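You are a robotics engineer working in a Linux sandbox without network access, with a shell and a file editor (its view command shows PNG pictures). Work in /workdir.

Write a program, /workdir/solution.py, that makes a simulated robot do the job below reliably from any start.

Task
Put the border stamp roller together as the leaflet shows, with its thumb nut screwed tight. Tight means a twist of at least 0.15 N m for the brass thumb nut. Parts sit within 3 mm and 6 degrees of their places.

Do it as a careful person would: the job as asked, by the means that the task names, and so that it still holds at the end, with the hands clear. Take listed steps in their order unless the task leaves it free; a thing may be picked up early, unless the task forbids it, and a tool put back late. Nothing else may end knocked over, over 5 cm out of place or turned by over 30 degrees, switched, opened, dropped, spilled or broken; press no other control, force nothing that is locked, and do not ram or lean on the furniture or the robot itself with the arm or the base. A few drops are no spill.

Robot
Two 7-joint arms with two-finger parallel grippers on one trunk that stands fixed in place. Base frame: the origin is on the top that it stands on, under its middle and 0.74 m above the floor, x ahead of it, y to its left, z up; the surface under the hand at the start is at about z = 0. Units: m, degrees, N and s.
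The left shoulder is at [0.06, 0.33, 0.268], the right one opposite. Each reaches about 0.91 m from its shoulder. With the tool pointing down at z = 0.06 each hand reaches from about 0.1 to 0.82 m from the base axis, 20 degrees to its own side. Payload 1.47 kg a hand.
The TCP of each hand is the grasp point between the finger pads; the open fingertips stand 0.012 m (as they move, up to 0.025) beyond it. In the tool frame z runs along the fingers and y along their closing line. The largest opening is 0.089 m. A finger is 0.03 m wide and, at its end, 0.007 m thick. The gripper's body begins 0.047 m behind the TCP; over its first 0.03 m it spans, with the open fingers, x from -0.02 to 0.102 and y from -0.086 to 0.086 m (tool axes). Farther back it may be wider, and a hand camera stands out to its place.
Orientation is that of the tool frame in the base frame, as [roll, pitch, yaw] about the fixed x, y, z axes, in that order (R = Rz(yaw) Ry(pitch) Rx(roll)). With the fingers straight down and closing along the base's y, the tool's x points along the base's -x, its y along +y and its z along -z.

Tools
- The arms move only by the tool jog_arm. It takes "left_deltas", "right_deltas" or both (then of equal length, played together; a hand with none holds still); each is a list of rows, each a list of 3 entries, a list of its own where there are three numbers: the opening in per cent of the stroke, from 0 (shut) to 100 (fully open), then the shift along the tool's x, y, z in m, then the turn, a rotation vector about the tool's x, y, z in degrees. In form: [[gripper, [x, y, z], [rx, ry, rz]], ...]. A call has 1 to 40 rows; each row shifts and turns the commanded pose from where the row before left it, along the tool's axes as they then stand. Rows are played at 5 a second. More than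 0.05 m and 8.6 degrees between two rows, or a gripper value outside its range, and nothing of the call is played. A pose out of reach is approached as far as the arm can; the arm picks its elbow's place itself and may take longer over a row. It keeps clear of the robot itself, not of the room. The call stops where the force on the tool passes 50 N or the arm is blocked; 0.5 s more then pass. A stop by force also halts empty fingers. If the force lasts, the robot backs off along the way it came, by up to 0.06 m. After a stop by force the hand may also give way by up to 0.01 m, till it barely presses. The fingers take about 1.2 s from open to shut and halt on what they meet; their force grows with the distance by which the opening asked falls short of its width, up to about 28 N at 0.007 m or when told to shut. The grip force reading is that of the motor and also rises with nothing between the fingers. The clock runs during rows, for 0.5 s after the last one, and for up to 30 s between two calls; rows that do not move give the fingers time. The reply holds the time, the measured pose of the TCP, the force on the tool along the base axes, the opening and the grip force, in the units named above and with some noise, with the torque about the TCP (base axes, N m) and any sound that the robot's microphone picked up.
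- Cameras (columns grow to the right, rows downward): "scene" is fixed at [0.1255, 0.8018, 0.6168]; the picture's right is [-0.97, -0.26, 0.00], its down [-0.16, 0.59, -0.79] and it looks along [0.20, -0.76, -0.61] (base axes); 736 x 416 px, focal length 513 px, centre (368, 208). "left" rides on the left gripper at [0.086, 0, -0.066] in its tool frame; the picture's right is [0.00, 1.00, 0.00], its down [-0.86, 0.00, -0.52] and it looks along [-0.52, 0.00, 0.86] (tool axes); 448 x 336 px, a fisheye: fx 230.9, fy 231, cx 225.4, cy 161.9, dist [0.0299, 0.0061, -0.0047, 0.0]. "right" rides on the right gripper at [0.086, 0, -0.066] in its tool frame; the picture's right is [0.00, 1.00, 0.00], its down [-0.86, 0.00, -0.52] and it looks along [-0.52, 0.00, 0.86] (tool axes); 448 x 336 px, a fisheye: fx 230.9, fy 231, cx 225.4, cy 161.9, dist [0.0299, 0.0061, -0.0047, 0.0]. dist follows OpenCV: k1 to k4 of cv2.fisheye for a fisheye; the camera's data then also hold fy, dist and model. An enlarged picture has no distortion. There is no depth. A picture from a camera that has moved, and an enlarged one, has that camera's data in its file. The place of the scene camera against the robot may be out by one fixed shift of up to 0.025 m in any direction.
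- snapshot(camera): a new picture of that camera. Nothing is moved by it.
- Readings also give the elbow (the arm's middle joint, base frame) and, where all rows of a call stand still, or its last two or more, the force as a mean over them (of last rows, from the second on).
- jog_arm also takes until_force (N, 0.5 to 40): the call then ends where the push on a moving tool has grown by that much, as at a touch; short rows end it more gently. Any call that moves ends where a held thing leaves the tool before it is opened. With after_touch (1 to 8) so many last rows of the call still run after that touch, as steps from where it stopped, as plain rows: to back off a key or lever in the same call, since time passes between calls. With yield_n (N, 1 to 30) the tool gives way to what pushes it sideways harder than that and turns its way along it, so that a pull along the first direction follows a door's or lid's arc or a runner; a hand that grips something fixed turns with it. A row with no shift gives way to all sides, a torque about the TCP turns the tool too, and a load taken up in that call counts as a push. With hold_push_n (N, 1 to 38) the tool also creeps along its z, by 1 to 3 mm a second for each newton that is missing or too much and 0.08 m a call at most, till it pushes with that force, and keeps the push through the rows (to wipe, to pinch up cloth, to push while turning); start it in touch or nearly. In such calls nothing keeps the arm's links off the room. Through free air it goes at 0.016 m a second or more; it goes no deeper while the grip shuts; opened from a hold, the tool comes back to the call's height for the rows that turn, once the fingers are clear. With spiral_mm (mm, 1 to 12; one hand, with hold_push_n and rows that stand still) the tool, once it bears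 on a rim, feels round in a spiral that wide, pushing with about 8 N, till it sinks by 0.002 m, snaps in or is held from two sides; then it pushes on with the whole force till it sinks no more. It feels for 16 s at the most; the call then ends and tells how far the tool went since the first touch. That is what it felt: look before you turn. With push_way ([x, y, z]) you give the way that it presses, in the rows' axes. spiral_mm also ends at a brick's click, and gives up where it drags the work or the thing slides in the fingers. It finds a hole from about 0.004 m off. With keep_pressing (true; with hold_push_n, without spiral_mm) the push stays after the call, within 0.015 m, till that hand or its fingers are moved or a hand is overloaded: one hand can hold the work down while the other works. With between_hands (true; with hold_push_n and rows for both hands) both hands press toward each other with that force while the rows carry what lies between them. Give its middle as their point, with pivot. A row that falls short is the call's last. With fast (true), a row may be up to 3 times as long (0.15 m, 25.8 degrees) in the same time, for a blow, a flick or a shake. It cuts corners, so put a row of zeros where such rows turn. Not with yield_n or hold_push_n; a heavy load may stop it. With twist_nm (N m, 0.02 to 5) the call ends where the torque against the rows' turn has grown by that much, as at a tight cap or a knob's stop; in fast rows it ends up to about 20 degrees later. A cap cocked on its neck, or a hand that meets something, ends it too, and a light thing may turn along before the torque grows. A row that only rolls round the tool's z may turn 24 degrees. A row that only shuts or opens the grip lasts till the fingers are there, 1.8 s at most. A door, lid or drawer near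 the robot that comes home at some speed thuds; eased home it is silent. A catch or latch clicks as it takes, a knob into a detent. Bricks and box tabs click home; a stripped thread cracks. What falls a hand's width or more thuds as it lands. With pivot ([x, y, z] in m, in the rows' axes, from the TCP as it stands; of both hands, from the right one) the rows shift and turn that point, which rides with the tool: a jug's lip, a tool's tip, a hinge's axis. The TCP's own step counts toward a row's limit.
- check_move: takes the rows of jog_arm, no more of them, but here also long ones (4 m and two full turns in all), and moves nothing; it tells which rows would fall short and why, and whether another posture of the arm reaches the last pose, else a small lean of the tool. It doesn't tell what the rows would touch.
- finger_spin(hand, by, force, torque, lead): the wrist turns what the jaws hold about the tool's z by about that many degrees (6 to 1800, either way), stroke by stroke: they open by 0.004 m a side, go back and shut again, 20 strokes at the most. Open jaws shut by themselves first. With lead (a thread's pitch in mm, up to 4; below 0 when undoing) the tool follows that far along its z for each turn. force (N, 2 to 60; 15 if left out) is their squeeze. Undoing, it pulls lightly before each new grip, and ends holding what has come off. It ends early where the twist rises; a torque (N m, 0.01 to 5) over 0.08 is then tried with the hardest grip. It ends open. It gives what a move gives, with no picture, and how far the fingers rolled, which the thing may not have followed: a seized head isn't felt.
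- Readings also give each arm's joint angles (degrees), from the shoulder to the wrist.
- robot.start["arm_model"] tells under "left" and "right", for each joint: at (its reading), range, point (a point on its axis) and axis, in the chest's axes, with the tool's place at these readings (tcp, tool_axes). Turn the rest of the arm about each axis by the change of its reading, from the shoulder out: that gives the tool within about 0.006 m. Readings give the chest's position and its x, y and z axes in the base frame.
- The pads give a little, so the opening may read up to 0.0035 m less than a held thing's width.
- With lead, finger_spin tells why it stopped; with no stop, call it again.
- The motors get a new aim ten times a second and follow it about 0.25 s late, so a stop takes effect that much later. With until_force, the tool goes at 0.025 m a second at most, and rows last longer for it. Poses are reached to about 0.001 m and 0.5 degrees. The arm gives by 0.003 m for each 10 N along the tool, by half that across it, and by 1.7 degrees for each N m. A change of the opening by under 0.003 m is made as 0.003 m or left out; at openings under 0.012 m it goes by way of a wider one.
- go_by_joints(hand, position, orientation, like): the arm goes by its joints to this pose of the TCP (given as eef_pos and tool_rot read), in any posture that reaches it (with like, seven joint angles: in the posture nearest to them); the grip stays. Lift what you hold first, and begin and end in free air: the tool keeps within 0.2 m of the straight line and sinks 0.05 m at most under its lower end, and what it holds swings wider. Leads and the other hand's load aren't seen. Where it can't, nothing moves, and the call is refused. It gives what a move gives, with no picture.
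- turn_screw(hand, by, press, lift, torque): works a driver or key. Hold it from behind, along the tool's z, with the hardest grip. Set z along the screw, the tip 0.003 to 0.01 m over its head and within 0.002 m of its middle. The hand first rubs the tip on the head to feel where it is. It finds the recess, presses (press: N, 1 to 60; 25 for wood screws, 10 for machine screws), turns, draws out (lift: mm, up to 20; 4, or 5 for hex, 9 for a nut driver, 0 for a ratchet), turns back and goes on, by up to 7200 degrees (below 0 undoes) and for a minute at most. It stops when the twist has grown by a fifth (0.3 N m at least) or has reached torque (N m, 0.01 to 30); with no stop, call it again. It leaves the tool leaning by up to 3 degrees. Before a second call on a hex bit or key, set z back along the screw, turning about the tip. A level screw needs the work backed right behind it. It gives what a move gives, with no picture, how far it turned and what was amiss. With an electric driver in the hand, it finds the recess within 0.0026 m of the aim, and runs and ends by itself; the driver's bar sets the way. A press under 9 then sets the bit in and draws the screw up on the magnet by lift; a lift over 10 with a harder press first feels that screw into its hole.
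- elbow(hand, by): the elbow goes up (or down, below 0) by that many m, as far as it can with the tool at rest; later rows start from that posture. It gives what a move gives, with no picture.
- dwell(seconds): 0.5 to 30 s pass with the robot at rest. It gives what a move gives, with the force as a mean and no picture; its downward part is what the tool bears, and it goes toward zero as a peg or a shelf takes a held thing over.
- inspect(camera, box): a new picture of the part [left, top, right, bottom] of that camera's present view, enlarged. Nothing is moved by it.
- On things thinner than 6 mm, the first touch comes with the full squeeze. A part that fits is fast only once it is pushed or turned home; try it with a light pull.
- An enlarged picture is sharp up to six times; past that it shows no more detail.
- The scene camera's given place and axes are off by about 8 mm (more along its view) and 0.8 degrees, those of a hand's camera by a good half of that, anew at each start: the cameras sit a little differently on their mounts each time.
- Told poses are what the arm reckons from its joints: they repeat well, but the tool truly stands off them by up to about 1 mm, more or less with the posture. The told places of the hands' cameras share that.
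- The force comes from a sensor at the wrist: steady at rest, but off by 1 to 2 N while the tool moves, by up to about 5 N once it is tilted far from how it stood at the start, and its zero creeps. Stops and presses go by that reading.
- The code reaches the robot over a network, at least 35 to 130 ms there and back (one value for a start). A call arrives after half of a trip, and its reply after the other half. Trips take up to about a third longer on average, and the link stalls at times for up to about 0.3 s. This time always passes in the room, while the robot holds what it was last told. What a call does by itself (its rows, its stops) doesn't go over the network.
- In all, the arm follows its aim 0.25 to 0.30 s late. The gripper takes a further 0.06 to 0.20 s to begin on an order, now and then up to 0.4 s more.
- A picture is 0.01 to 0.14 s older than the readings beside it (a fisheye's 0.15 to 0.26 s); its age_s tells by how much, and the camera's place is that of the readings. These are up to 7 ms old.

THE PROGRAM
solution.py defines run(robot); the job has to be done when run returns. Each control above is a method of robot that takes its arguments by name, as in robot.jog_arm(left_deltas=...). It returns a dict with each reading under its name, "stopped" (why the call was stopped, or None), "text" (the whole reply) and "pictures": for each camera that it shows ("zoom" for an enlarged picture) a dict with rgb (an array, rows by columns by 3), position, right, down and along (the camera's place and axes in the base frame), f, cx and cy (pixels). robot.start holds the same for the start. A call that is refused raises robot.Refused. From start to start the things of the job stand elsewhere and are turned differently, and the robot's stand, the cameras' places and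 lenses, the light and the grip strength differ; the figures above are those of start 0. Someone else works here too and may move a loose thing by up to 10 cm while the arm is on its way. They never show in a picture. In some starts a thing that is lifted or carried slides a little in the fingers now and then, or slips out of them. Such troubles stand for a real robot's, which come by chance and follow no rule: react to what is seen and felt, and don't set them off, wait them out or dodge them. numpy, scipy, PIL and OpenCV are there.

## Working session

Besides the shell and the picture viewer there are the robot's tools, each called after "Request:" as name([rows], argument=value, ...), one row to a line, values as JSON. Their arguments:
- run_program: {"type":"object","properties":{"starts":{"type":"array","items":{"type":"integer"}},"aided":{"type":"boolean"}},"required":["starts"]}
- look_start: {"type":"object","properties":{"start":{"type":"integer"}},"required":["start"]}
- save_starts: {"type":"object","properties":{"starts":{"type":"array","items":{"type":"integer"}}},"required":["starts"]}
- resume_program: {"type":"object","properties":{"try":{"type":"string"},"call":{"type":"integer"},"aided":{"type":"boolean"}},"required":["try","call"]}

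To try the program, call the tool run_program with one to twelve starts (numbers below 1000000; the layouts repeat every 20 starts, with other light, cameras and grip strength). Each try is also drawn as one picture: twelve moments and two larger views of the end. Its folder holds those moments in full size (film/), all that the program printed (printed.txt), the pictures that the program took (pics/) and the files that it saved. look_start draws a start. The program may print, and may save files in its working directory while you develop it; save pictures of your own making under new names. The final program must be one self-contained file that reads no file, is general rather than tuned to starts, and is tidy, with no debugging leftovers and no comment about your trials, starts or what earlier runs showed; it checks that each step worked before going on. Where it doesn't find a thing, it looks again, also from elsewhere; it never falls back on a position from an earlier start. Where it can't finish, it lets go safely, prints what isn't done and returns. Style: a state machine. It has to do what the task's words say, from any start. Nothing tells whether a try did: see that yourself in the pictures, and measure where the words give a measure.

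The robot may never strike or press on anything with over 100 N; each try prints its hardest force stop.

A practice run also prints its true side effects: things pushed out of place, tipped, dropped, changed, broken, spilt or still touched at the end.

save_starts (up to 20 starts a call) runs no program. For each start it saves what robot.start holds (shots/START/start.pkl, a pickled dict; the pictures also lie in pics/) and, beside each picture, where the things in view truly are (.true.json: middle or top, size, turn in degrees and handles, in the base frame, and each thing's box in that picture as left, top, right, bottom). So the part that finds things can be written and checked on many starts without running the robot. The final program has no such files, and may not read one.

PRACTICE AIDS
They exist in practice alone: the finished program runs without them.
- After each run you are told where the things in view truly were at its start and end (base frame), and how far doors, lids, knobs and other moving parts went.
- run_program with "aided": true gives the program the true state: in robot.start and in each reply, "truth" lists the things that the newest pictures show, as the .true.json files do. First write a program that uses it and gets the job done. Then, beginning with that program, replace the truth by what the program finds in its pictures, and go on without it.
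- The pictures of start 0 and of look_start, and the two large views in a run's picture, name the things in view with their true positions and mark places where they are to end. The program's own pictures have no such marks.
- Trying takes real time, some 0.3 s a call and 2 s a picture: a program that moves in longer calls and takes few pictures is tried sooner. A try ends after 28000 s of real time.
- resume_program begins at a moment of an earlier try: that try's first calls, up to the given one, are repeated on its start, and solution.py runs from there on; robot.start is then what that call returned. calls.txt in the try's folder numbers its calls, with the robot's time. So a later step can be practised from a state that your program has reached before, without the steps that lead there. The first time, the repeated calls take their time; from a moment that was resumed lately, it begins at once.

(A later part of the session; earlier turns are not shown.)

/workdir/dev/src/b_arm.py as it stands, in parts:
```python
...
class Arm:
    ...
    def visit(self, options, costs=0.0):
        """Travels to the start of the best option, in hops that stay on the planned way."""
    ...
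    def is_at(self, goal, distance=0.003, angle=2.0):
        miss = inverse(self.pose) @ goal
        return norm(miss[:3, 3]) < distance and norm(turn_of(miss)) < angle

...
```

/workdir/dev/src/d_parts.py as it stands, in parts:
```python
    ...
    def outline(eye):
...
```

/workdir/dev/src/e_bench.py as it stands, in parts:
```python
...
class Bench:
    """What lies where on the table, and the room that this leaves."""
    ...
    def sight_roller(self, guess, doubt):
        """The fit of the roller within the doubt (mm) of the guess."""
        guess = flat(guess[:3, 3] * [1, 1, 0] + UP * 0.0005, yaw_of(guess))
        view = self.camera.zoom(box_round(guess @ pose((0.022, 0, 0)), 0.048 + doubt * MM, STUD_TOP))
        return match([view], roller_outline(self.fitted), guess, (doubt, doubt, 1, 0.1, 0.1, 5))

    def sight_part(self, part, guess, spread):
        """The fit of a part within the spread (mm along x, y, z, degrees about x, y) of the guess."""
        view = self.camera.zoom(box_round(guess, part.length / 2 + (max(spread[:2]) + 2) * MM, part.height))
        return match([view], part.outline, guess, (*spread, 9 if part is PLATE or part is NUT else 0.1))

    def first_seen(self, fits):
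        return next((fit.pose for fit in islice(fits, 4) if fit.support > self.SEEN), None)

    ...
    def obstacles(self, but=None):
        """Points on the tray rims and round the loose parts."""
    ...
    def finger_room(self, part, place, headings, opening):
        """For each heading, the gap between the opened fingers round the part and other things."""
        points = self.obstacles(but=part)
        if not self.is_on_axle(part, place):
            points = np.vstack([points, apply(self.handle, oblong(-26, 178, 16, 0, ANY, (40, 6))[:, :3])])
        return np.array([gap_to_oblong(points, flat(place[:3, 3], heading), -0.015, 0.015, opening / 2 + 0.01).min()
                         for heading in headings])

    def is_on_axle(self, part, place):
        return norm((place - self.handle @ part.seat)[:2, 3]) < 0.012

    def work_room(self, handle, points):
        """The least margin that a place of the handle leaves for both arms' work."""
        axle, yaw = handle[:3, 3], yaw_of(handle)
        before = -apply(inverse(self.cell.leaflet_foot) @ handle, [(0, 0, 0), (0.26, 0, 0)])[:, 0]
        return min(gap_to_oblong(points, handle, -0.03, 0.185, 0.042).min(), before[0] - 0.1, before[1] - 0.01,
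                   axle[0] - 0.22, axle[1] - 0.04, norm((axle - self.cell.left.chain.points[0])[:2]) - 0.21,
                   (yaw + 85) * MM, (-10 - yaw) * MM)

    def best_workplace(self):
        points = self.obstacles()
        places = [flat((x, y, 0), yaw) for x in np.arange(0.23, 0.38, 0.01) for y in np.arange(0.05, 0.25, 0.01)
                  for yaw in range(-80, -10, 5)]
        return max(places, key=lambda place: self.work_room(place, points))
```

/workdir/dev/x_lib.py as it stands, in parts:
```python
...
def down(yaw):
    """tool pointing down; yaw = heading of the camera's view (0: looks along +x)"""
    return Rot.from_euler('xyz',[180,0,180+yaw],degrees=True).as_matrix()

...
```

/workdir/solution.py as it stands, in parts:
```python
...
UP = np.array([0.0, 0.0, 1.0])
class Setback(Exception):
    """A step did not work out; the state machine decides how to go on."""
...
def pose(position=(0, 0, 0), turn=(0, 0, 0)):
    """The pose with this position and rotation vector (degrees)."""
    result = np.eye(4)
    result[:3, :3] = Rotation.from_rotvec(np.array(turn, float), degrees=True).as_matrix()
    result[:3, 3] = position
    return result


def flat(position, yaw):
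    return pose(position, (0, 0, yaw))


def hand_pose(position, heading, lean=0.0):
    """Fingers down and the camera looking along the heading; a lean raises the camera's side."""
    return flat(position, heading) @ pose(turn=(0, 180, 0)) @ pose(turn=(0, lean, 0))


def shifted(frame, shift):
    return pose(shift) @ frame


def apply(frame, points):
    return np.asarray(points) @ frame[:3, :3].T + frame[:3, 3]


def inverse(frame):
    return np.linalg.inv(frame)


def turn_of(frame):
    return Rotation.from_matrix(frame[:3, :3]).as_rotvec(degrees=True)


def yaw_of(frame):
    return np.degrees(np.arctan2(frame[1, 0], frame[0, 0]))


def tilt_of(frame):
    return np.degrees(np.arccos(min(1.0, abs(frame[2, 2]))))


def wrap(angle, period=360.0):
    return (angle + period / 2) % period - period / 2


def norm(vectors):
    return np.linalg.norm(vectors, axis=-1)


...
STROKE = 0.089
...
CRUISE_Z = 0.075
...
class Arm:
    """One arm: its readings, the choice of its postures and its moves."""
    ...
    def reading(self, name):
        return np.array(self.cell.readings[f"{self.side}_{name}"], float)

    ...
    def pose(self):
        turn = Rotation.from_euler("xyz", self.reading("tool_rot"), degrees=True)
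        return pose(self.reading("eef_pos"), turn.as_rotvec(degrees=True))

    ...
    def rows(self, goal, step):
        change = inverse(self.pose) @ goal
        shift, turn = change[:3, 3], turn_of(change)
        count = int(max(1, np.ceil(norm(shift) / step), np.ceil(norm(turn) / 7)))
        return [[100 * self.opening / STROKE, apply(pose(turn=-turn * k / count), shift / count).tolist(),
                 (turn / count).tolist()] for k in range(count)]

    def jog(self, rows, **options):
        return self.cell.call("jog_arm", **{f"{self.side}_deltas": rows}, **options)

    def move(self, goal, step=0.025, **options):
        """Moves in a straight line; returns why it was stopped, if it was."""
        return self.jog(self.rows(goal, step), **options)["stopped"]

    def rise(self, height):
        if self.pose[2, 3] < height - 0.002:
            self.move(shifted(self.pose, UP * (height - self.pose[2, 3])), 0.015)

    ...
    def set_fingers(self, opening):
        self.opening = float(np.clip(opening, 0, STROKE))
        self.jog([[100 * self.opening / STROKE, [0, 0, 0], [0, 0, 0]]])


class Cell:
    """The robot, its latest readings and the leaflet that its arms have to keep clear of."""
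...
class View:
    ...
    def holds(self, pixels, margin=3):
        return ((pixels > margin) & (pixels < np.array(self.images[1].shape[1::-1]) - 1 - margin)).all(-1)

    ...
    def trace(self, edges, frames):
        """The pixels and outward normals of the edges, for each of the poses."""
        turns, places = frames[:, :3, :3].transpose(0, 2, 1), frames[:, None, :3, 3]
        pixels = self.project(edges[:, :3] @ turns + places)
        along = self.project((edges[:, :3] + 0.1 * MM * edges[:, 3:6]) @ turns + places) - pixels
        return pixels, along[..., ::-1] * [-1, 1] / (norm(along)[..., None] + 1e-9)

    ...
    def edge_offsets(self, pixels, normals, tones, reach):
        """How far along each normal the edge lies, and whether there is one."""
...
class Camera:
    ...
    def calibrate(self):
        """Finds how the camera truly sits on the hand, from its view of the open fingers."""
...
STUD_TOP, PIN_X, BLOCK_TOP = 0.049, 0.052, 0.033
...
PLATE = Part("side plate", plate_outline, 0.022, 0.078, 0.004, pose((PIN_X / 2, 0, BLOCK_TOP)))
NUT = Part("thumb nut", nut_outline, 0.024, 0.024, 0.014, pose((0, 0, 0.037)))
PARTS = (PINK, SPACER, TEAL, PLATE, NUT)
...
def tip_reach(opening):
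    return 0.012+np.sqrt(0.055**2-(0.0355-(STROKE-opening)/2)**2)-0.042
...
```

```bash
cd /workdir/dev; sed -i 's/islice(fits, 4)/islice(fits, 6)/' src/e_bench.py; cat > src/f_job.py <<'EOF'


# ---------------------------------------------------------------- the job

TIGHT_NM, SCREW_NM = 0.15, 0.22
TOUCH_N, EASE_N = 4.0, 3.0
MOST_SETBACKS = 16
LOOKOUTS = [hand_pose((0.27, 0.08, 0.36), 0), hand_pose((0.30, -0.10, 0.32), -15),
            hand_pose((0.36, 0.28, 0.33), 20), hand_pose((0.22, 0.12, 0.26), 0)]
RIGHT_RESTS = [[hand_pose((0.35, -0.3, 0.55), heading)] for heading in (-90, -60, -30)]


class State(Enum):
    PREPARE = auto()
    SURVEY = auto()
    ARRANGE = auto()
    FETCH = auto()
    FIT = auto()
    CHECK = auto()
    HOLD = auto()
    SCREW = auto()
    LEAVE = auto()
    RECOVER = auto()
    GIVE_UP = auto()
    END = auto()


def grip_on(part, place, heading):
    """Where the hand stands to take a part that lies at the place."""
    fingertips = max(place[2, 3] + part.tip, 0.0012)
    return hand_pose((*place[:2, 3], fingertips + tip_reach(part.width)), heading)


def at_height(frame, z):
    return shifted(frame, UP * (z - frame[2, 3]))


class Job:
    """The state machine: each state's method does its step, checks it and names the next state."""

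    def __init__(self, robot):
        self.cell = Cell(robot)
        self.left, self.right = self.cell.left, self.cell.right
        self.bench = Bench(self.cell)
        self.held = None  # the pose of the next part in the left hand's frame, while it is carried
        self.tight, self.setbacks = False, 0

    @property
    def part(self):
        return PARTS[min(self.bench.fitted, len(PARTS) - 1)]

    def run(self):
        state = State.PREPARE
        while state is not State.END:
            try:
                state = getattr(self, state.name.lower())()
            except Setback as setback:
                print(f"{state.name.capitalize()}: {setback}.")
                self.setbacks += 1
                state = State.RECOVER if self.setbacks < MOST_SETBACKS else State.GIVE_UP

    # ------------------------------------------------------------ steps that the states share

    def stand_off(self):
        """Brings the left camera straight over the roller; returns the hand's heading."""
        handle = self.bench.handle
        headings = [yaw_of(handle), yaw_of(handle) + 180]
        tops = [hand_pose((*(handle @ self.part.seat)[:2, 3], CRUISE_Z), heading) for heading in headings]
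        options = [[top @ pose((-0.07, 0, 0)), top, at_height(top, self.part.seat[2, 3] + 0.025)] for top in tops]
        return headings[self.left.visit(options)]

    def measure_roller(self):
        fit = self.bench.sight_roller(self.bench.handle, 7)
        if fit.support < 0.45:
            raise Setback("the roller is not where it was")
        self.bench.handle = fit.pose

    def measure_part(self, guess, spread):
        fit = self.bench.sight_part(self.part, guess, spread)
        if fit.support < 0.45:
            raise Setback(f"the {self.part.name} is not where it should be")
        return fit.pose

    def shut(self, arm, width, name):
        arm.set_fingers(0)
        if not arm.holds(width):
            raise Setback(f"the {arm.side} hand has no proper hold of the {name}")

    # ------------------------------------------------------------ the states

    def prepare(self):
        self.right.visit(RIGHT_RESTS)
        self.left.set_fingers(STROKE)
        self.left.visit([[LOOKOUTS[self.setbacks % len(LOOKOUTS)]]])
        self.left.camera.calibrate()
        return State.SURVEY

    def survey(self):
        """Finds the roller and the next part, from one lookout after another."""
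        bench = self.bench
        wanted = PARTS[bench.fitted:] if self.held is None else ()
        if self.held is None:
            self.left.set_fingers(STROKE)
        for lookout in LOOKOUTS:
            self.left.visit([[lookout]])
            if bench.survey(wanted) and (not wanted or self.part.name in bench.loose):
                break
        else:
            raise Setback(f"the {'handle' if bench.handle is None else self.part.name} is not to be seen")
        if self.held is not None:
            return State.FIT
        if wanted and bench.is_on_axle(self.part, bench.loose[self.part.name]):
            return State.CHECK
        points = bench.obstacles()
        if bench.work_room(bench.handle, points) < min(0, bench.work_room(bench.best_workplace(), points) - 0.012):
            return State.ARRANGE
        return State.FETCH if wanted else State.HOLD

    def arrange(self):
        """Carries the handle by its block to where both arms can work on it."""
        arm, bench, target = self.left, self.bench, self.bench.best_workplace()
        turning_place = (min(0.3, self.cell.leaflet_foot[0, 3] - 0.13), 0.1, 0)

        def way(side, spin):
            first, last = (place @ hand_pose((PIN_X, 0, 0.032), side) for place in (bench.handle, target))
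            turn = wrap(yaw_of(last) - yaw_of(first) - spin) + spin
            middle = [hand_pose(turning_place, yaw_of(bench.handle) + side + turn * k / 6) for k in range(7)]
            return [at_height(first, CRUISE_Z), first, *(at_height(top, 0.06) for top in (first, *middle, last)), last]

        choices = [(side, spin) for side in (0, 180) for spin in (-110, 110)]
        choice = choices[arm.visit([way(*choice) for choice in choices])]
        arm.set_fingers(BLOCK_WIDTH + 0.02)
        self.measure_roller()
        above, grip, *carry, down = way(*choice)
        arm.move(above)
        arm.move(grip, 0.005, until_force=TOUCH_N)
        self.shut(arm, BLOCK_WIDTH, "handle")
        for waypoint in carry:
            arm.move(waypoint, 0.012)
        arm.approach(shifted(down, -0.002 * UP), 0.003, until_force=TOUCH_N)
        arm.set_fingers(BLOCK_WIDTH + 0.02)
        arm.rise()
        return State.SURVEY

    def fetch(self):
        """Takes the next part with the fingers clear of its neighbours."""
        arm, part = self.left, self.part
        place, opening = self.bench.loose[part.name], part.width + 0.016
        headings = yaw_of(place) + np.arange(0, 360, 180 if part is PLATE else 15)
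        room = self.bench.finger_room(part, place, headings, opening)
        grips = [grip_on(part, place, heading) for heading in headings]
        heading = headings[arm.visit([[at_height(grip, CRUISE_Z), grip] for grip in grips],
                                     np.clip(1 - room / 0.012, 0, None) ** 2 * 10)]
        arm.set_fingers(opening)
        for spread in ((8, 8, 6, 0.3, 0.3), (3, 3, 2, 0.3, 0.3)):
            place = self.measure_part(place, spread)
            heading += wrap(yaw_of(place) - heading, 180) if part is PLATE else 0
            grip = grip_on(part, place, heading)
            if not arm.is_at(grip, 0.01, 10):
                arm.move(at_height(grip, arm.pose[2, 3]))
            arm.move(grip, 0.005, until_force=TOUCH_N)
        self.shut(arm, part.width, part.name)
        self.held = inverse(arm.pose) @ place
        arm.move(shifted(grip, 0.012 * UP), 0.004)
        arm.rise()
        return State.FIT

    def fit(self):
        """Lowers the held part onto the axle or stud and lets go once it is down."""
        arm, part = self.left, self.part
        heading = self.stand_off()
        self.measure_roller()
        seat = self.bench.handle @ part.seat
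        arm.move(hand_pose((*seat[:2, 3], CRUISE_Z), heading))
        if not arm.holds(part.width):
            raise Setback(f"the {part.name} has left the fingers")
        self.held = inverse(arm.pose) @ self.measure_part(arm.pose @ self.held, (4, 4, 4, 6, 6))

        def gap():
            return (arm.pose @ self.held - seat)[2, 3]

        goal = self.seated_hand(seat)
        arm.move(shifted(goal, UP * (STUD_TOP + 0.003 - seat[2, 3])), 0.005)
        arm.approach(shifted(goal, -0.001 * UP), 0.001, until_force=TOUCH_N)
        for _ in range(3):
            before = gap()
            if before > 0.0025:
                self.ease_down(before)
            if gap() > before - 0.001:
                break
        if gap() > 0.0025:
            raise Setback(f"the {part.name} does not go down")
        arm.set_fingers(part.width + 0.014)
        self.held = None
        arm.rise()
        return State.CHECK

    def seated_hand(self, seat):
        """Where the hand stands when the held part lies on its seat."""
        hand, part = self.left.pose, self.left.pose @ self.held
        turn = wrap(yaw_of(seat) - yaw_of(part), 180) if self.part is PLATE else 0
        if tilt_of(part) > 2:
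            return flat(seat[:3, 3], yaw_of(part) + turn) @ inverse(self.held)
        upright = hand_pose((0, 0, 0), yaw_of(hand) + 180 + turn)
        return shifted(upright, seat[:3, 3] - apply(upright, self.held[:3, 3]))

    def ease_down(self, gap):
        """Twists a part that has caught to and fro about the axle under a light push."""
        angle = 8 if self.part is not PLATE else 3 if gap > 0.011 else 1
        axle = apply(inverse(self.left.pose), (*self.bench.handle[:2, 3], self.part.seat[2, 3] + gap))
        self.left.jog([((0, 0, 0), (0, 0, sign * angle)) for sign in (1, -1, -1, 1) * 5], hold_push_n=EASE_N,
                      pivot=(axle if self.part is PLATE else self.held[:3, 3]).tolist())

    def check(self):
        """Looks whether the part that was let go lies on its seat."""
        bench, part = self.bench, self.part
        self.stand_off()
        place = self.measure_part(shifted(bench.handle @ part.seat, 0.006 * UP), (5, 5, 14, 2, 2))
        bench.fitted += 1
        fit = bench.sight_roller(bench.handle, 5)
        miss = inverse(fit.pose @ part.seat) @ place
        if fit.support < 0.45 or norm(miss[:2, 3]) > 0.002 or miss[2, 3] > 0.0035:
            bench.fitted -= 1
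            bench.loose[part.name] = place
            self.setbacks += 1
            return State.FETCH if self.setbacks < MOST_SETBACKS else State.GIVE_UP
        bench.handle = fit.pose
        print(f"The {part.name} is on.")
        return State.HOLD if part is NUT else State.SURVEY

    def hold(self):
        """The right hand takes the end of the grip, leaning away from the left one."""
        arm, grip = self.right, hand_pose((0.15, 0, 0.028), 180, -20)
        self.stand_off()
        self.measure_roller()
        arm.set_fingers(GRIP_WIDTH + 0.024)
        arm.visit([[shifted(self.bench.handle @ grip, UP * z) for z in (0.06, 0)]])
        self.measure_roller()
        arm.move(self.bench.handle @ grip, 0.005, until_force=TOUCH_N + 2)
        self.shut(arm, GRIP_WIDTH, "grip")
        return State.SCREW

    def screw(self):
        """Spins the nut down the stud and proves the twist that it then bears."""
        arm = self.left
        arm.set_fingers(NUT.width + 0.014)
        nut = self.measure_part(at_height(self.bench.handle, 0.041), (5, 5, 5, 1, 1))
        grip = grip_on(NUT, nut, yaw_of(arm.pose) + 180)
        arm.move(at_height(grip, CRUISE_Z))
        arm.move(grip, 0.005, until_force=TOUCH_N)
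        for _ in range(5):
            reply = self.cell.call("finger_spin", hand="left", by=900, lead=THREAD_PITCH_MM, torque=SCREW_NM)
            if reply["stopped"]:
                break
        self.shut(arm, NUT.width, NUT.name)
        rest = arm.reading("ft_torque")[2]
        arm.jog([((0, 0, 0), (0, 0, 1))] * 10, twist_nm=SCREW_NM)
        twist = abs(arm.reading("ft_torque")[2] - rest)
        arm.set_fingers(NUT.width + 0.014)
        arm.rise()
        self.stand_off()
        nut = self.measure_part(at_height(self.bench.handle, 0.039), (5, 5, 5, 1, 1))
        if twist < TIGHT_NM or nut[2, 3] > NUT_HOME + 0.003:
            raise Setback("the thumb nut is not tight on the plate")
        self.tight = True
        return State.LEAVE

    def leave(self):
        self.right.set_fingers(GRIP_WIDTH + 0.024)
        self.right.rise(0.15)
        self.left.rise(0.2)
        print("The roller is together and its thumb nut is tight.")
        return State.END

    def recover(self):
        """Frees both hands, save from a part that is still held, so that the job can be taken up again."""
        if self.held is not None and not self.left.holds(self.part.width):
            self.held = None
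        if self.held is None:
            self.let_go(self.left)
        self.left.rise()
        if self.right.pose[2, 3] < 0.3:
            self.let_go(self.right)
            self.right.rise()
            self.right.visit(RIGHT_RESTS)
        if self.tight:
            return State.LEAVE
        return State.SURVEY if self.left.camera.calibrated else State.PREPARE

    def let_go(self, arm):
        """Opens the fingers, having set down what is between them."""
        if arm.opening == 0:
            if arm.width > 0.003:
                arm.approach(at_height(arm.pose, 0.02), 0.003, until_force=TOUCH_N)
            arm.set_fingers(arm.width + 0.016)

    def give_up(self):
        for arm in (self.left, self.right):
            try:
                self.let_go(arm)
                arm.rise(0.15)
            except Setback as setback:
                print(f"Letting go: {setback}.")
        undone = [f"the {part.name} is not on" for part in PARTS[self.bench.fitted:]]
        print("Not done: " + ", ".join(undone + ["the thumb nut is not tight"]) + ".")
        return State.END


def run(robot):
    Job(robot).run()
EOF
cat > y_dbg.py <<'EOF'


import pickle
np.set_printoptions(precision=2,suppress=True,linewidth=220)
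LOG=[]; J=None; TRUE={}
NAMES={'pink wheel':'pink stamp wheel','teal wheel':'teal stamp wheel','spacer':'black spacer','side plate':'steel side plate','thumb nut':'brass thumb nut'}
def off(F): return np.r_[F[:3,3]*1e3,turn_of(F)].round(1)
def where(F): return np.r_[F[:3,3]*1e3,yaw_of(F),tilt_of(F)].round(1)
def draw(view,outline,fit,text=''):
    im=view.lens['rgb'].copy()
    e=outline(apply(inverse(fit.pose),view.camera[:3,3])); p,n=view.trace(e,fit.pose[None]); m,ok=view.edge_offsets(p[0],n[0],e[:,6:],3)
    for q,mm,o in zip(p[0],m,ok):
        if abs(q).max()<5000: cv2.circle(im,tuple(q.round().astype(int)),1,(0,255,0) if o and abs(mm)<1 else (255,0,0),-1)
    cv2.putText(im,f'{text} {fit.support:.2f}',(4,16),0,.55,(0,0,255),2)
    return im
_match=match
def match(views,outline,guess,spread):
    f=_match(views,outline,guess,spread); name=next((p.name for p in PARTS if p.outline is outline),'fingers' if outline is finger_outline else 'roller')
    LOG.append(dict(tag=name,pic=views[0].lens,camera=views[0].camera,pose=f.pose,support=f.support,guess=guess,spread=spread,fitted=J.bench.fitted,state=J.now,hand=J.left.pose))
    cv2.imwrite(f'v{len(LOG):03d}.jpg',draw(views[0],outline,f,f'{len(LOG)} {name}')[...,::-1])
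    t=TRUE.get(NAMES.get(name)); extra=''
    if t: extra=f" true {np.array(t['centre'])*1e3-[0,0,next(p.height for p in PARTS if p.name==name)*500]} {t['yaw']} {t['tilt']}"
    print(f'    v{len(LOG)} {name} {f.support:.2f} at',where(f.pose),'d',off(inverse(guess)@f.pose)[[0,1,2,5]],extra)
    return f
_call=Cell.call
def call(self,control,**a):
    r=_call(self,control,**a)
    for t in r.get('truth',[]) or []: TRUE[t['name']]=t
    if control in('jog_arm','finger_spin') or r.get('stopped'):
        side=a.get('hand') or ('left' if 'left_deltas' in a else 'right'); arm=getattr(self,side); rows=a.get(side+'_deltas',[])
        opt={k:v for k,v in a.items() if 'deltas' not in k and k not in('hand','pivot','position','orientation','like')}
        if opt or r.get('stopped') or len(rows)==1 and not np.any(rows[0][1]):
            print(f"      [{r['time_s']:.0f}] {side} {control} {len(rows)} {opt}",where(arm.pose),'F',arm.reading('contact_force'),'Tz',arm.reading('ft_torque')[2],'w',round(arm.width*1e3,1),r.get('stopped') or '',r.get('fingers rolled',''))
    for l in r['text'].split('\n'):
        if l.startswith(('sound','heard','micro')): print('      SOUND',l)
    return r
Cell.call=call
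def _wrap(name):
    f=getattr(Job,name)
    def g(self):
        self.now=name; print(f"[{self.cell.readings['time_s']:.0f}] {name.upper()} fitted={self.bench.fitted}"); return f(self)
    setattr(Job,name,g)
for s in State:
    if s is not State.END: _wrap(s.name.lower())
_seated=Job.seated_hand
def seated(self,seat):
    print('    held',off(pose(turn=(0,180,0))@self.held@flat((0,0,0),-yaw_of(pose(turn=(0,180,0))@self.held)))); return _seated(self,seat)
Job.seated_hand=seated
_approach=Arm.approach
def approach(self,goal,step,**o):
    s=_approach(self,goal,step,**o)
    if J.now=='fit' and J.held is not None and step<=.005 and J.bench.handle is not None:
        e=inverse(J.bench.handle@J.part.seat)@self.pose@J.held; print('      rel seat',np.r_[e[:3,3]*1e3,wrap(yaw_of(e),180)],'aim err',(self.pose-goal)[:3,3]*1e3)
    return s
Arm.approach=approach
def run(robot):
    global J
    LOG.clear(); TRUE.clear(); J=Job(robot)
    try: J.run()
    finally: pickle.dump(LOG,open('log.pkl','wb'))
EOF
cat > mk.sh <<'EOF'
#!/bin/bash
cd /workdir/dev && cat src/[a-f]_*.py "$@" > ../solution.py && python3 -m py_compile ../solution.py
EOF
./mk.sh y_dbg.py; rm -rf ../__pycache__
```

```text
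(no output)
```

Request:
run_program(starts=[40], aided=true)

```text
start 40: the program ran to its end; ended at 536 s after 477 calls; force stops 0; side effects: none; picture: runs/016_start40/film.png
truly, at the start (base frame, m): roller handle middle [0.343, 0.107, 0.025], turned -19.0 degrees; pink stamp wheel middle [0.386, 0.385, 0.012], turned -67.0 degrees; black spacer middle [0.232, -0.051, 0.017], turned -91.0 degrees; teal stamp wheel middle [0.293, 0.395, 0.011], turned -67.0 degrees; steel side plate middle [0.311, -0.088, 0.016], turned -91.0 degrees; brass thumb nut middle [0.23, -0.121, 0.013], turned -91.0 degrees; roller leaflet middle [0.597, 0.052, 0.133], turned -92.0 degrees; roller fittings tray middle [0.266, -0.087, 0.009], turned -91.0 degrees; stamp wheel tray middle [0.338, 0.392, 0.008], turned -67.0 degrees
truly, at the end (base frame, m): roller handle middle [0.32, 0.141, 0.025], turned -38.0 degrees; pink stamp wheel middle [0.257, 0.191, 0.01], turned -163.0 degrees; teal stamp wheel middle [0.257, 0.192, 0.027], turned 168.0 degrees; steel side plate middle [0.277, 0.175, 0.035], turned 142.0 degrees; brass thumb nut middle [0.257, 0.191, 0.05], turned -151.0 degrees; roller leaflet middle [0.597, 0.052, 0.133], turned -92.0 degrees; roller fittings tray middle [0.266, -0.087, 0.009], turned -91.0 degrees; stamp wheel tray middle [0.338, 0.392, 0.008], turned -67.0 degrees
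ed=5
[474] SURVEY fitted=5
      [476] left jog_arm 1 {} [311.8 147.5  87.9 141.2   0.1] F [ 0.4 -0.2 -0.2] Tz 0.02 w 88.8  
    v88 roller 0.77 at [257.1 191.    0.6 -38.6   0. ] d [-1.6 -2.7  0.1  1.4] 
[479] HOLD fitted=5
    v89 roller 0.72 at [256.1 191.4   0.7 -38.6   0. ] d [-1.  -0.3  0.2 -0. ] 
      [486] right jog_arm 1 {} [491.9 148.  300.7 -46.   43.9] F [ 0.2  0.1 -0.2] Tz 0.02 w 49.9  
Hold: go_by_joints was refused: it found no way there; nothing moved.
[486] RECOVER fitted=5
[486] SURVEY fitted=5
      [487] left jog_arm 1 {} [311.4 147.   88.4 141.7   0.2] F [-0.2 -0.6  0.1] Tz 0.02 w 88.8  
    v90 roller 0.77 at [257.1 191.3   0.6 -38.7   0. ] d [-1.8 -2.4  0.1  1.3] 
[491] HOLD fitted=5
    v91 roller 0.74 at [256.2 191.8   0.6 -38.7   0. ] d [-1.  -0.1  0.1  0. ] 
      [498] right jog_arm 1 {} [491.9 148.  300.7 -46.   43.9] F [ 0.2  0.  -0.2] Tz 0.02 w 49.9  
Hold: go_by_joints was refused: it found no way there; nothing moved.
[498] RECOVER fitted=5
[498] SURVEY fitted=5
      [499] left jog_arm 1 {} [311.9 147.4  88.2 141.5   0.2] F [ 0.1 -0.5 -0.2] Tz 0.02 w 88.8  
    v92 roller 0.75 at [257.1 191.6   0.7 -38.6   0. ] d [-3.5 -3.5  0.2  1.4] 
[503] HOLD fitted=5
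    v93 roller 0.72 at [256.1 191.6   0.6 -38.6   0. ] d [-0.8 -0.6  0.1  0. ] 
      [510] right jog_arm 1 {} [491.9 147.9 300.7 -46.   43.9] F [0.4 0.1 0. ] Tz 0.04 w 49.9  
Hold: go_by_joints was refused: it found no way there; nothing moved.
[510] RECOVER fitted=5
[510] SURVEY fitted=5
      [511] left jog_arm 1 {} [311.6 147.8  87.8 141.4   0.2] F [-0.1 -0.2 -0.2] Tz 0.03 w 88.8  
    v94 roller 0.74 at [256.7 191.5   0.7 -38.6   0. ] d [-2.2 -2.5  0.2  1.4] 
[515] HOLD fitted=5
    v95 roller 0.74 at [256.  191.5   0.5 -38.6   0. ] d [-0.6 -0.5 -0.   0. ] 
      [522] right jog_arm 1 {} [491.9 148.  300.7 -46.   43.9] F [ 0.3  0.1 -0.2] Tz 0.02 w 49.9  
Hold: go_by_joints was refused: it found no way there; nothing moved.
[522] RECOVER fitted=5
[522] SURVEY fitted=5
      [523] left jog_arm 1 {} [310.9 147.8  88.1 141.4   0.2] F [ 0.1 -0.2 -0.3] Tz 0.02 w 88.8  
    v96 roller 0.78 at [256.8 191.5   0.7 -38.7   0. ] d [-2.1 -2.4  0.2  1.3] 
[527] HOLD fitted=5
    v97 roller 0.73 at [255.9 191.6   0.5 -38.6   0. ] d [-0.8 -0.5  0.   0.1] 
      [534] right jog_arm 1 {} [491.9 148.  300.7 -46.   43.9] F [ 0.3  0.1 -0.2] Tz 0.02 w 49.9  
Hold: go_by_joints was refused: it found no way there; nothing moved.
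[534] GIVE_UP fitted=5
Not done: the thumb nut is not tight.
```

```bash
cd /workdir; sed -n 1,135p runs/016_start40/printed.txt | cut -c1-190; grep -n go_by runs/016_start40/calls.txt | tail -8 | cut -c1-250
```

```text
[0] PREPARE fitted=0
      [10] left jog_arm 1 {} [ 425.6  180.8  291.3 -180.     0. ] F [-0.1  0.2  0. ] Tz 0.0 w 88.8  
    v1 fingers 0.99 at [ 270.1   80.1  363.3 -179.8    0.3] d [-0.8  0.1 -3.7 -0.1] 
    v2 fingers 0.99 at [ 270.1   80.1  363.3 -179.7    0.2] d [ 0. -0. -0. -0.] 
[13] SURVEY fitted=0
      [14] left jog_arm 1 {} [ 269.8   80.1  359.5 -179.9    0.2] F [-0.3  0.2 -0.2] Tz 0.0 w 88.8  
    v3 roller 0.88 at [265.8 133.5   0.7 -19.1   0. ] d [ 0.7 -2.4  0.2  0.9] 
    v4 pink wheel 0.99 at [387.2 385.6   6.1   0.    0. ] d [ 3.2  3.6 -1.9  0. ]  true [386. 385.   6.] -67.0 0
    v5 spacer 0.74 at [231.  -51.   14.1  -0.    0. ] d [-1.   1.   6.1 -0. ]  true [232. -51.  14.] -91.0 0
    v6 teal wheel 1.00 at [294.2 396.    4.8  -0.    0. ] d [ 2.2  4.  -3.2  0. ]  true [293. 395.   6.] -67.0 0
    v7 side plate 0.80 at [310.3 -88.4  13.6  88.4   0. ] d [ 1.6  1.7  5.6 -1.6]  true [311. -88.  14.] -91.0 0
    v8 thumb nut 0.97 at [ 229.1 -121.1    5.6    5.5    0. ] d [ 1.1 -3.1 -2.4  5.5]  true [ 230. -121.    6.] -91.0 0
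[16] ARRANGE fitted=0
      [25] left jog_arm 1 {} [315.  116.2  87.8 -19.3   0.2] F [-0.1  0.1 -0.3] Tz 0.0 w 40.8  
    v9 roller 0.82 at [266.2 133.3   0.9 -19.    0. ] d [ 0.4 -0.1  0.4  0.1] 
      [30] left jog_arm 12 {'until_force': 4.0} [315.3 115.9  32.6 -19.3   0.2] F [-0.1  0.1 -0.1] Tz 0.0 w 40.8  
      [32] left jog_arm 1 {} [315.2 116.   32.6 -18.8   0.2] F [ 0.3 -0.2 -0.1] Tz -0.01 w 22.1  
      [35] left jog_arm 1 {} [299.9 100.   59.6 -22.5   0.1] F [-0.4  0.1 -1. ] Tz 0.0 w 22.1  
      [36] left jog_arm 1 {} [299.7 100.1  60.2 -25.7   0.2] F [ 0.1  0.  -1.3] Tz 0.0 w 22.1  
      [44] left jog_arm 10 {'until_force': 4.0} [299.9 156.6  32.4 -40.    0.2] F [ 0.3  0.  -0.7] Tz 0.01 w 22.1 stopped in row 10 (left hand): the force on the tool changed by as much as w
      [45] left jog_arm 1 {} [299.9 156.6  32.4 -40.    0.2] F [0.1 0.2 0.3] Tz 0.0 w 41.3  
[47] SURVEY fitted=0
      [49] left jog_arm 1 {} [299.4 156.9  87.6 -40.    0.2] F [-0.2  0.1 -0.3] Tz 0.0 w 88.3  
    v10 roller 0.84 at [260.3 190.    0.5 -40.2   0. ] d [-2.6  0.5  0.  -0.2] 
    v11 pink wheel 0.99 at [387.5 385.4   5.6   0.    0. ] d [ 3.5  3.4 -2.4  0. ]  true [386. 385.   6.] -67.0 0
    v12 spacer 0.75 at [231.5 -51.4  14.   -0.    0. ] d [-0.5  0.6  6.  -0. ]  true [232. -51.  14.] -91.0 0
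    v13 teal wheel 0.99 at [294.3 395.3   5.2   0.    0. ] d [ 2.3  3.3 -2.8  0. ]  true [293. 395.   6.] -67.0 0
    v14 side plate 0.27 at [286.5 168.7   5.7 135.5   0. ] d [-5.4 -4.  -2.3  3.5]  true [311. -88.  14.] -91.0 0
    v15 side plate 0.83 at [310.7 -88.9  13.6  88.4   0. ] d [ 3.1  1.3  5.6 -1.6]  true [311. -88.  14.] -91.0 0
    v16 thumb nut 0.98 at [ 229.6 -121.5    5.7    5.8    0. ] d [ 1.6 -3.5 -2.3  5.8]  true [ 230. -121.    6.] -91.0 0
[53] FETCH fitted=0
      [60] left jog_arm 1 {} [ 387.4  385.    88.2 -120.     0.2] F [ 0.3 -0.4 -0.1] Tz 0.0 w 67.6  
    v17 pink wheel 0.99 at [386.1 384.3   6.5  -0.    0. ] d [-1.4 -1.1  0.9 -0. ]  true [386. 385.   6.] -67.0 0
      [66] left jog_arm 12 {'until_force': 4.0} [ 386.   384.4   30.4 -120.     0.2] F [-0.3 -0.2  0. ] Tz 0.0 w 67.6  
    v18 pink wheel 0.84 at [386.  384.3   6.3  -0.    0. ] d [-0.1 -0.  -0.2  0. ]  true [386. 385.   6.] -67.0 0
      [68] left jog_arm 1 {'until_force': 4.0} [ 386.1  384.5   30.6 -120.     0.2] F [-0.2 -0.2  0. ] Tz 0.01 w 67.6  
      [70] left jog_arm 1 {} [ 386.1  384.5   30.7 -120.     0.2] F [-0.3 -0.3  0.2] Tz 0.01 w 51.6  
[73] FIT fitted=0
    v19 roller 0.92 at [259.2 190.5   0.6 -40.1   0. ] d [-1.2 -0.3  0.1  0.1] 
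    v20 pink wheel 0.90 at [ 259.6  190.3   63.2 -100.1    0.8] d [ 0.1  0.5 -0.2  0. ]  true [260. 191.  63.] -167.0 0
    held [  0.3   0.1 -24.6  -0.   -0.7   0. ]
      rel seat [ -0.1   -0.18  47.74 -59.99] aim err [-0.3  -0.14  0.36]
      [91] left jog_arm 40 {'until_force': 4.0} [259.1 190.4  28.7 139.9   0.2] F [ 0.3 -0.1 -0.1] Tz 0.01 w 51.6 stopped in row 40 (left hand): the force on the tool changed by as much as w
      rel seat [  0.43   0.09  -0.56 -59.99] aim err [ 0.3  -0.24  0.44]
      [92] left jog_arm 1 {} [259.  190.4  28.7 139.9   0.2] F [ 0.1 -0.1 -0.1] Tz 0.01 w 65.5  
[94] CHECK fitted=0
    v21 pink wheel 0.82 at [258.8 190.4   4.3 -40.1   0.2] d [-0.2 -0.4 -6.3  0. ]  true [260. 190.   4.] -167.0 0
    v22 roller 0.84 at [258.8 190.3   0.3 -39.8   0. ] d [-0.1 -0.4 -0.2  0.3] 
The pink wheel is on.
[97] SURVEY fitted=1
      [98] left jog_arm 1 {} [312.4 145.8  87.5 139.9   0.2] F [-0.1 -0.1 -0.3] Tz 0.02 w 88.8  
    v23 roller 0.85 at [259.7 190.4   0.3 -39.9   0. ] d [-0.5  0.1 -0.2  0.1] 
    v24 spacer 0.72 at [231.2 -51.2  13.7  -0.    0. ] d [-0.8  0.8  5.7 -0. ]  true [232. -51.  14.] -91.0 0
    v25 teal wheel 1.00 at [294.2 395.9   4.8   0.    0. ] d [ 2.2  3.9 -3.2  0. ]  true [293. 395.   6.] -67.0 0
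    v26 side plate 0.79 at [310.2 -88.3  14.3  88.4   0. ] d [ 1.7  1.8  6.3 -1.6]  true [311. -88.  14.] -91.0 0
    v27 thumb nut 0.97 at [ 229.3 -121.3    5.6    5.7    0. ] d [ 1.3 -3.3 -2.4  5.7]  true [ 230. -121.    6.] -91.0 0
[102] FETCH fitted=1
      [109] left jog_arm 1 {} [ 231.1  -50.9   87.5 -150.     0.2] F [ 0.1 -0.5 -0.6] Tz 0.01 w 37.9  
    v28 spacer 0.83 at [230.6 -51.3  14.4  -0.    0. ] d [-0.6 -0.1  0.7 -0. ]  true [232. -51.  14.] -91.0 0
      [114] left jog_arm 10 {'until_force': 4.0} [ 230.9  -51.    38.4 -150.     0.2] F [ 0.1 -0.4 -0.3] Tz 0.01 w 37.9  
    v29 spacer 0.87 at [230.4 -51.6  14.5  -0.    0. ] d [-0.2 -0.3  0.1  0. ]  true [232. -51.  14.] -91.0 0
      [116] left jog_arm 1 {'until_force': 4.0} [ 230.1  -51.7   38.5 -150.     0.2] F [ 0.  -0.4 -0.6] Tz 0.01 w 37.9  
      [117] left jog_arm 1 {} [ 230.1  -51.7   38.4 -150.     0.2] F [ 0.1 -0.3 -0.6] Tz 0.01 w 22.1  
[120] FIT fitted=1
    v30 roller 0.82 at [258.8 190.3   0.1 -39.8   0. ] d [-0.6 -0.6 -0.4  0.1] 
    v31 spacer 0.57 at [259.9 189.7  64.3 -69.8   0.7] d [ 0.4  0.3 -0.3  0. ]  true [261. 190.  64.] 180.0 0
    held [  0.7  -0.1 -24.2  -0.5  -0.1  -0. ]
      rel seat [  0.11  -0.07  36.21 -29.88] aim err [ 0.07 -0.03  0.35]
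      [133] left jog_arm 37 {'until_force': 4.0} [258.5 190.6  56.9 140.3   0.2] F [ 0.6 -0.1  0.1] Tz 0.01 w 21.6 stopped in row 21 (left hand): the force on the tool changed by as much as 
      rel seat [  0.32  -0.16  16.61 -29.88] aim err [ 0.17 -0.23 17.61]
      [138] left jog_arm 20 {'hold_push_n': 3.0} [258.8 190.5  41.2 140.2   0.1] F [ 0.2 -0.6  0.2] Tz 0.01 w 21.6  
      [139] left jog_arm 1 {} [258.7 190.8  41.1 140.2   0. ] F [ 0.2 -0.4 -0.1] Tz 0.02 w 35.5  
[141] CHECK fitted=1
    v32 spacer 0.73 at [258.8 190.5  17.1 -39.8   0.1] d [-0.1  0.1 -5.   0. ]  true [260. 190.  16.] -179.0 0
    v33 roller 0.75 at [259.  190.4   0.7 -40.    0. ] d [ 0.1  0.2  0.2 -0.1] 
The spacer is on.
[144] SURVEY fitted=2
      [145] left jog_arm 1 {} [312.7 146.   88.3 140.1   0.1] F [ 0.  -0.6 -0.5] Tz 0.02 w 88.3  
    v34 roller 0.76 at [259.6 190.1   0.7 -39.9   0. ] d [-3.2  0.1  0.2  0.1] 
    v35 teal wheel 1.00 at [293.7 395.5   5.9  -0.    0. ] d [ 1.7  3.5 -2.1  0. ]  true [293. 395.   6.] -67.0 0
    v36 side plate 0.83 at [310.  -88.1  14.6  88.5   0. ] d [ 3.9  2.   6.6 -1.5]  true [311. -88.  14.] -91.0 0
    v37 thumb nut 0.97 at [ 229.1 -121.3    5.9    5.7    0. ] d [ 1.1 -3.3 -2.1  5.7]  true [ 230. -121.    6.] -91.0 0
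[149] FETCH fitted=2
      [158] left jog_arm 1 {} [ 293.7  395.7   88.  -150.2    0.2] F [ 0.1 -0.5 -0.5] Tz 0.02 w 67.6  
    v38 teal wheel 0.00 at [293.7 395.5   5.9  -0.    0. ] d [-0.  0.  0.  0.]  true [355. 437.   6.] -63.0 0
Fetch: the teal wheel is not where it should be.
[159] RECOVER fitted=2
[159] SURVEY fitted=2
      [160] left jog_arm 1 {} [ 293.7  395.7   88.  -150.2    0.2] F [ 0.2 -0.5 -0.5] Tz 0.02 w 88.3  
    v39 roller 0.75 at [259.5 189.6   0.7 -39.9   0. ] d [-2.9 -0.4  0.2  0.1] 
    v40 teal wheel 0.97 at [355.6 437.9   4.5  -0.    0. ] d [ 3.6  5.9 -3.5  0. ]  true [355. 437.   6.] -63.0 0
    v41 side plate 0.79 at [310.  -88.6  14.7  88.5   0. ] d [ 3.4  2.   6.7 -1.5]  true [311. -88.  14.] -91.0 0
    v42 thumb nut 0.97 at [ 229.  -121.7    6.     5.8    0. ] d [ 1.  -3.7 -2.   5.8]  true [ 230. -121.    6.] -91.0 0
[164] FETCH fitted=2
      [171] left jog_arm 1 {} [355.6 437.9  87.9 -89.8   0.2] F [ 0.5 -0.5 -0.4] Tz 0.02 w 67.6  
    v43 teal wheel 0.99 at [354.5 436.2   6.4  -0.    0. ] d [-1.2 -1.8  1.9 -0. ]  true [355. 437.   6.] -63.0 0
      [177] left jog_arm 12 {'until_force': 4.0} [354.  436.4  30.3 -89.7   0.2] F [ 0.4 -0.5  0. ] Tz 0.02 w 67.6  
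    v44 teal wheel 0.93 at [354.6 436.1   6.3  -0.    0.1] d [ 0.1 -0.1 -0.1 -0. ]  true [355. 437.   6.] -63.0 0
      [179] left jog_arm 1 {'until_force': 4.0} [354.1 436.4  30.5 -89.8   0.2] F [ 0.4 -0.5 -0.1] Tz 0.02 w 67.6  
      [181] left jog_arm 1 {} [354.9 435.7  30.6 -89.9   0.2] F [ 0.  -0.8 -0.1] Tz 0.02 w 51.6  
[184] FIT fitted=2
    v45 roller 0.73 at [259.2 190.4   0.6 -39.9   0. ] d [-0.8  0.4  0.1  0.1] 
    v46 teal wheel 0.90 at [ 259.3  190.1   62.8 -130.1    0.7] d [ 0.3  0.4 -0.3  0. ]  true [260. 190.  63.] 167.0 0
    held [  0.7  -0.1 -24.6  -0.2  -0.5   0. ]
      rel seat [ 0.28 -0.02 29.71 89.76] aim err [ 0.12 -0.23  0.32]
      [200] left jog_arm 31 {'until_force': 4.0} [258.8 190.5  46.4 140.    0.2] F [ 0.  -0.3  0.1] Tz 0.02 w 51.6 stopped in row 31 (left hand): the force on the tool changed by as much as 
      rel seat [ 0.41 -0.17 -0.79 89.76] aim err [ 0.12 -0.43  0.21]
      [201] left jog_arm 1 {} [258.8 190.5  46.4 140.    0.2] F [-0.1 -0.5 -0.1] Tz 0.02 w 66.0  
[203] CHECK fitted=2
    v47 teal wheel 0.83 at [258.6 190.5  22.2 -39.9   0.2] d [-0.5 -0.3 -6.4  0. ]  true [259. 190.  22.] 167.0 0
    v48 roller 0.80 at [258.7 190.4   0.5 -39.8   0. ] d [-0.4 -0.4  0.   0.1] 
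The teal wheel is on.
[206] SURVEY fitted=3
      [207] left jog_arm 1 {} [313.  146.   88.5 140.    0.1] F [-0.2 -0.5 -0.1] Tz 0.01 w 88.8  
    v49 roller 0.79 at [259.  189.8   0.4 -39.8   0. ] d [-3.4 -0.5 -0.1  0.2] 
    v50 side plate 0.83 at [309.8 -88.6  14.7  88.5   0. ] d [ 3.4  2.2  6.7 -1.5]  true [311. -88.  14.] -91.0 0
    v51 thumb nut 0.97 at [ 228.9 -121.8    5.8    5.8    0. ] d [ 0.9 -3.8 -2.2  5.8]  true [ 230. -121.    6.] -91.0 0
[211] FETCH fitted=3
      [218] left jog_arm 1 {} [309.2 -88.5  87.6 -91.4   0.1] F [ 0.2 -0.4 -0.1] Tz 0.02 w 38.4  
    v52 side plate 0.99 at [310.  -89.1  14.7  88.4   0. ] d [-0.5 -0.3  0.  -0. ]  true [311. -88.  14.] -91.0 0
      [222] left jog_arm 10 {'until_force': 4.0} [310.  -89.3  38.9 -91.4   0.1] F [-0.1 -0.3 -0.2] Tz 0.02 w 38.4  
    v53 side plate 1.00 at [310.2 -89.3  14.8  88.5   0. ] d [-0.2 -0.1  0.1  0. ]  true [311. -88.  14.] -91.0 0
      [224] left jog_arm 1 {'until_force': 4.0} [310.  -89.2  38.9 -91.4   0.1] F [-0.1 -0.4 -0.2] Tz 0.02 w 38.4  
      [226] left jog_arm 1 {} [310.  -89.2  38.9 -91.4   0.1] F [-0.1 -0.4 -0.2] Tz 0.02 w 22.1  
[229] FIT fitted=3
      [231] left go_by_joints 0 {} [ 382.3   61.2  190.2 -158.3   11.4] F [ 0.3 -0.6 -0.2] Tz 0.03 w 0.0 stopped (left hand): the held thing left the tool; the commanded pose is now the meas
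      SOUND heard: thud
Fit: stopped (left hand): the held thing left the tool; the commanded pose is now the measured one.
[231] RECOVER fitted=3
      [232] left jog_arm 1 {} [ 382.3   61.1  190.1 -158.3   11.4] F [ 0.2 -0.6 -0.2] Tz 0.03 w 16.1  
[232] SURVEY fitted=3
      [234] left jog_arm 1 {} [ 382.3   61.1  190.  -158.3   11.4] F [ 0.3 -0.6 -0.1] Tz 0.03 w 88.8  
    v54 roller 0.80 at [257.2 191.    0.4 -38.6   0. ] d [-1.5 -2.6 -0.1  1.4] 
    v55 side plate 0.99 at [421.2 -11.3   1.5  -1.8   0. ] d [ 3.2 -1.3 -6.5 -1.8]  true [422. -11.   0.] 178.0 180
    v56 thumb nut 0.97 at [ 228.9 -121.7    5.6    5.7    0. ] d [ 0.9 -3.7 -2.4  5.7]  true [ 230. -121.    6.] -91.0 0
442:442 512.7 s go_by_joints
443:443 513.9 s go_by_joints
447:447 518.6 s go_by_joints
448:448 519.7 s go_by_joints
453:453 524.5 s go_by_joints
454:454 525.6 s go_by_joints
458:458 530.5 s go_by_joints
459:459 531.6 s go_by_joints
```

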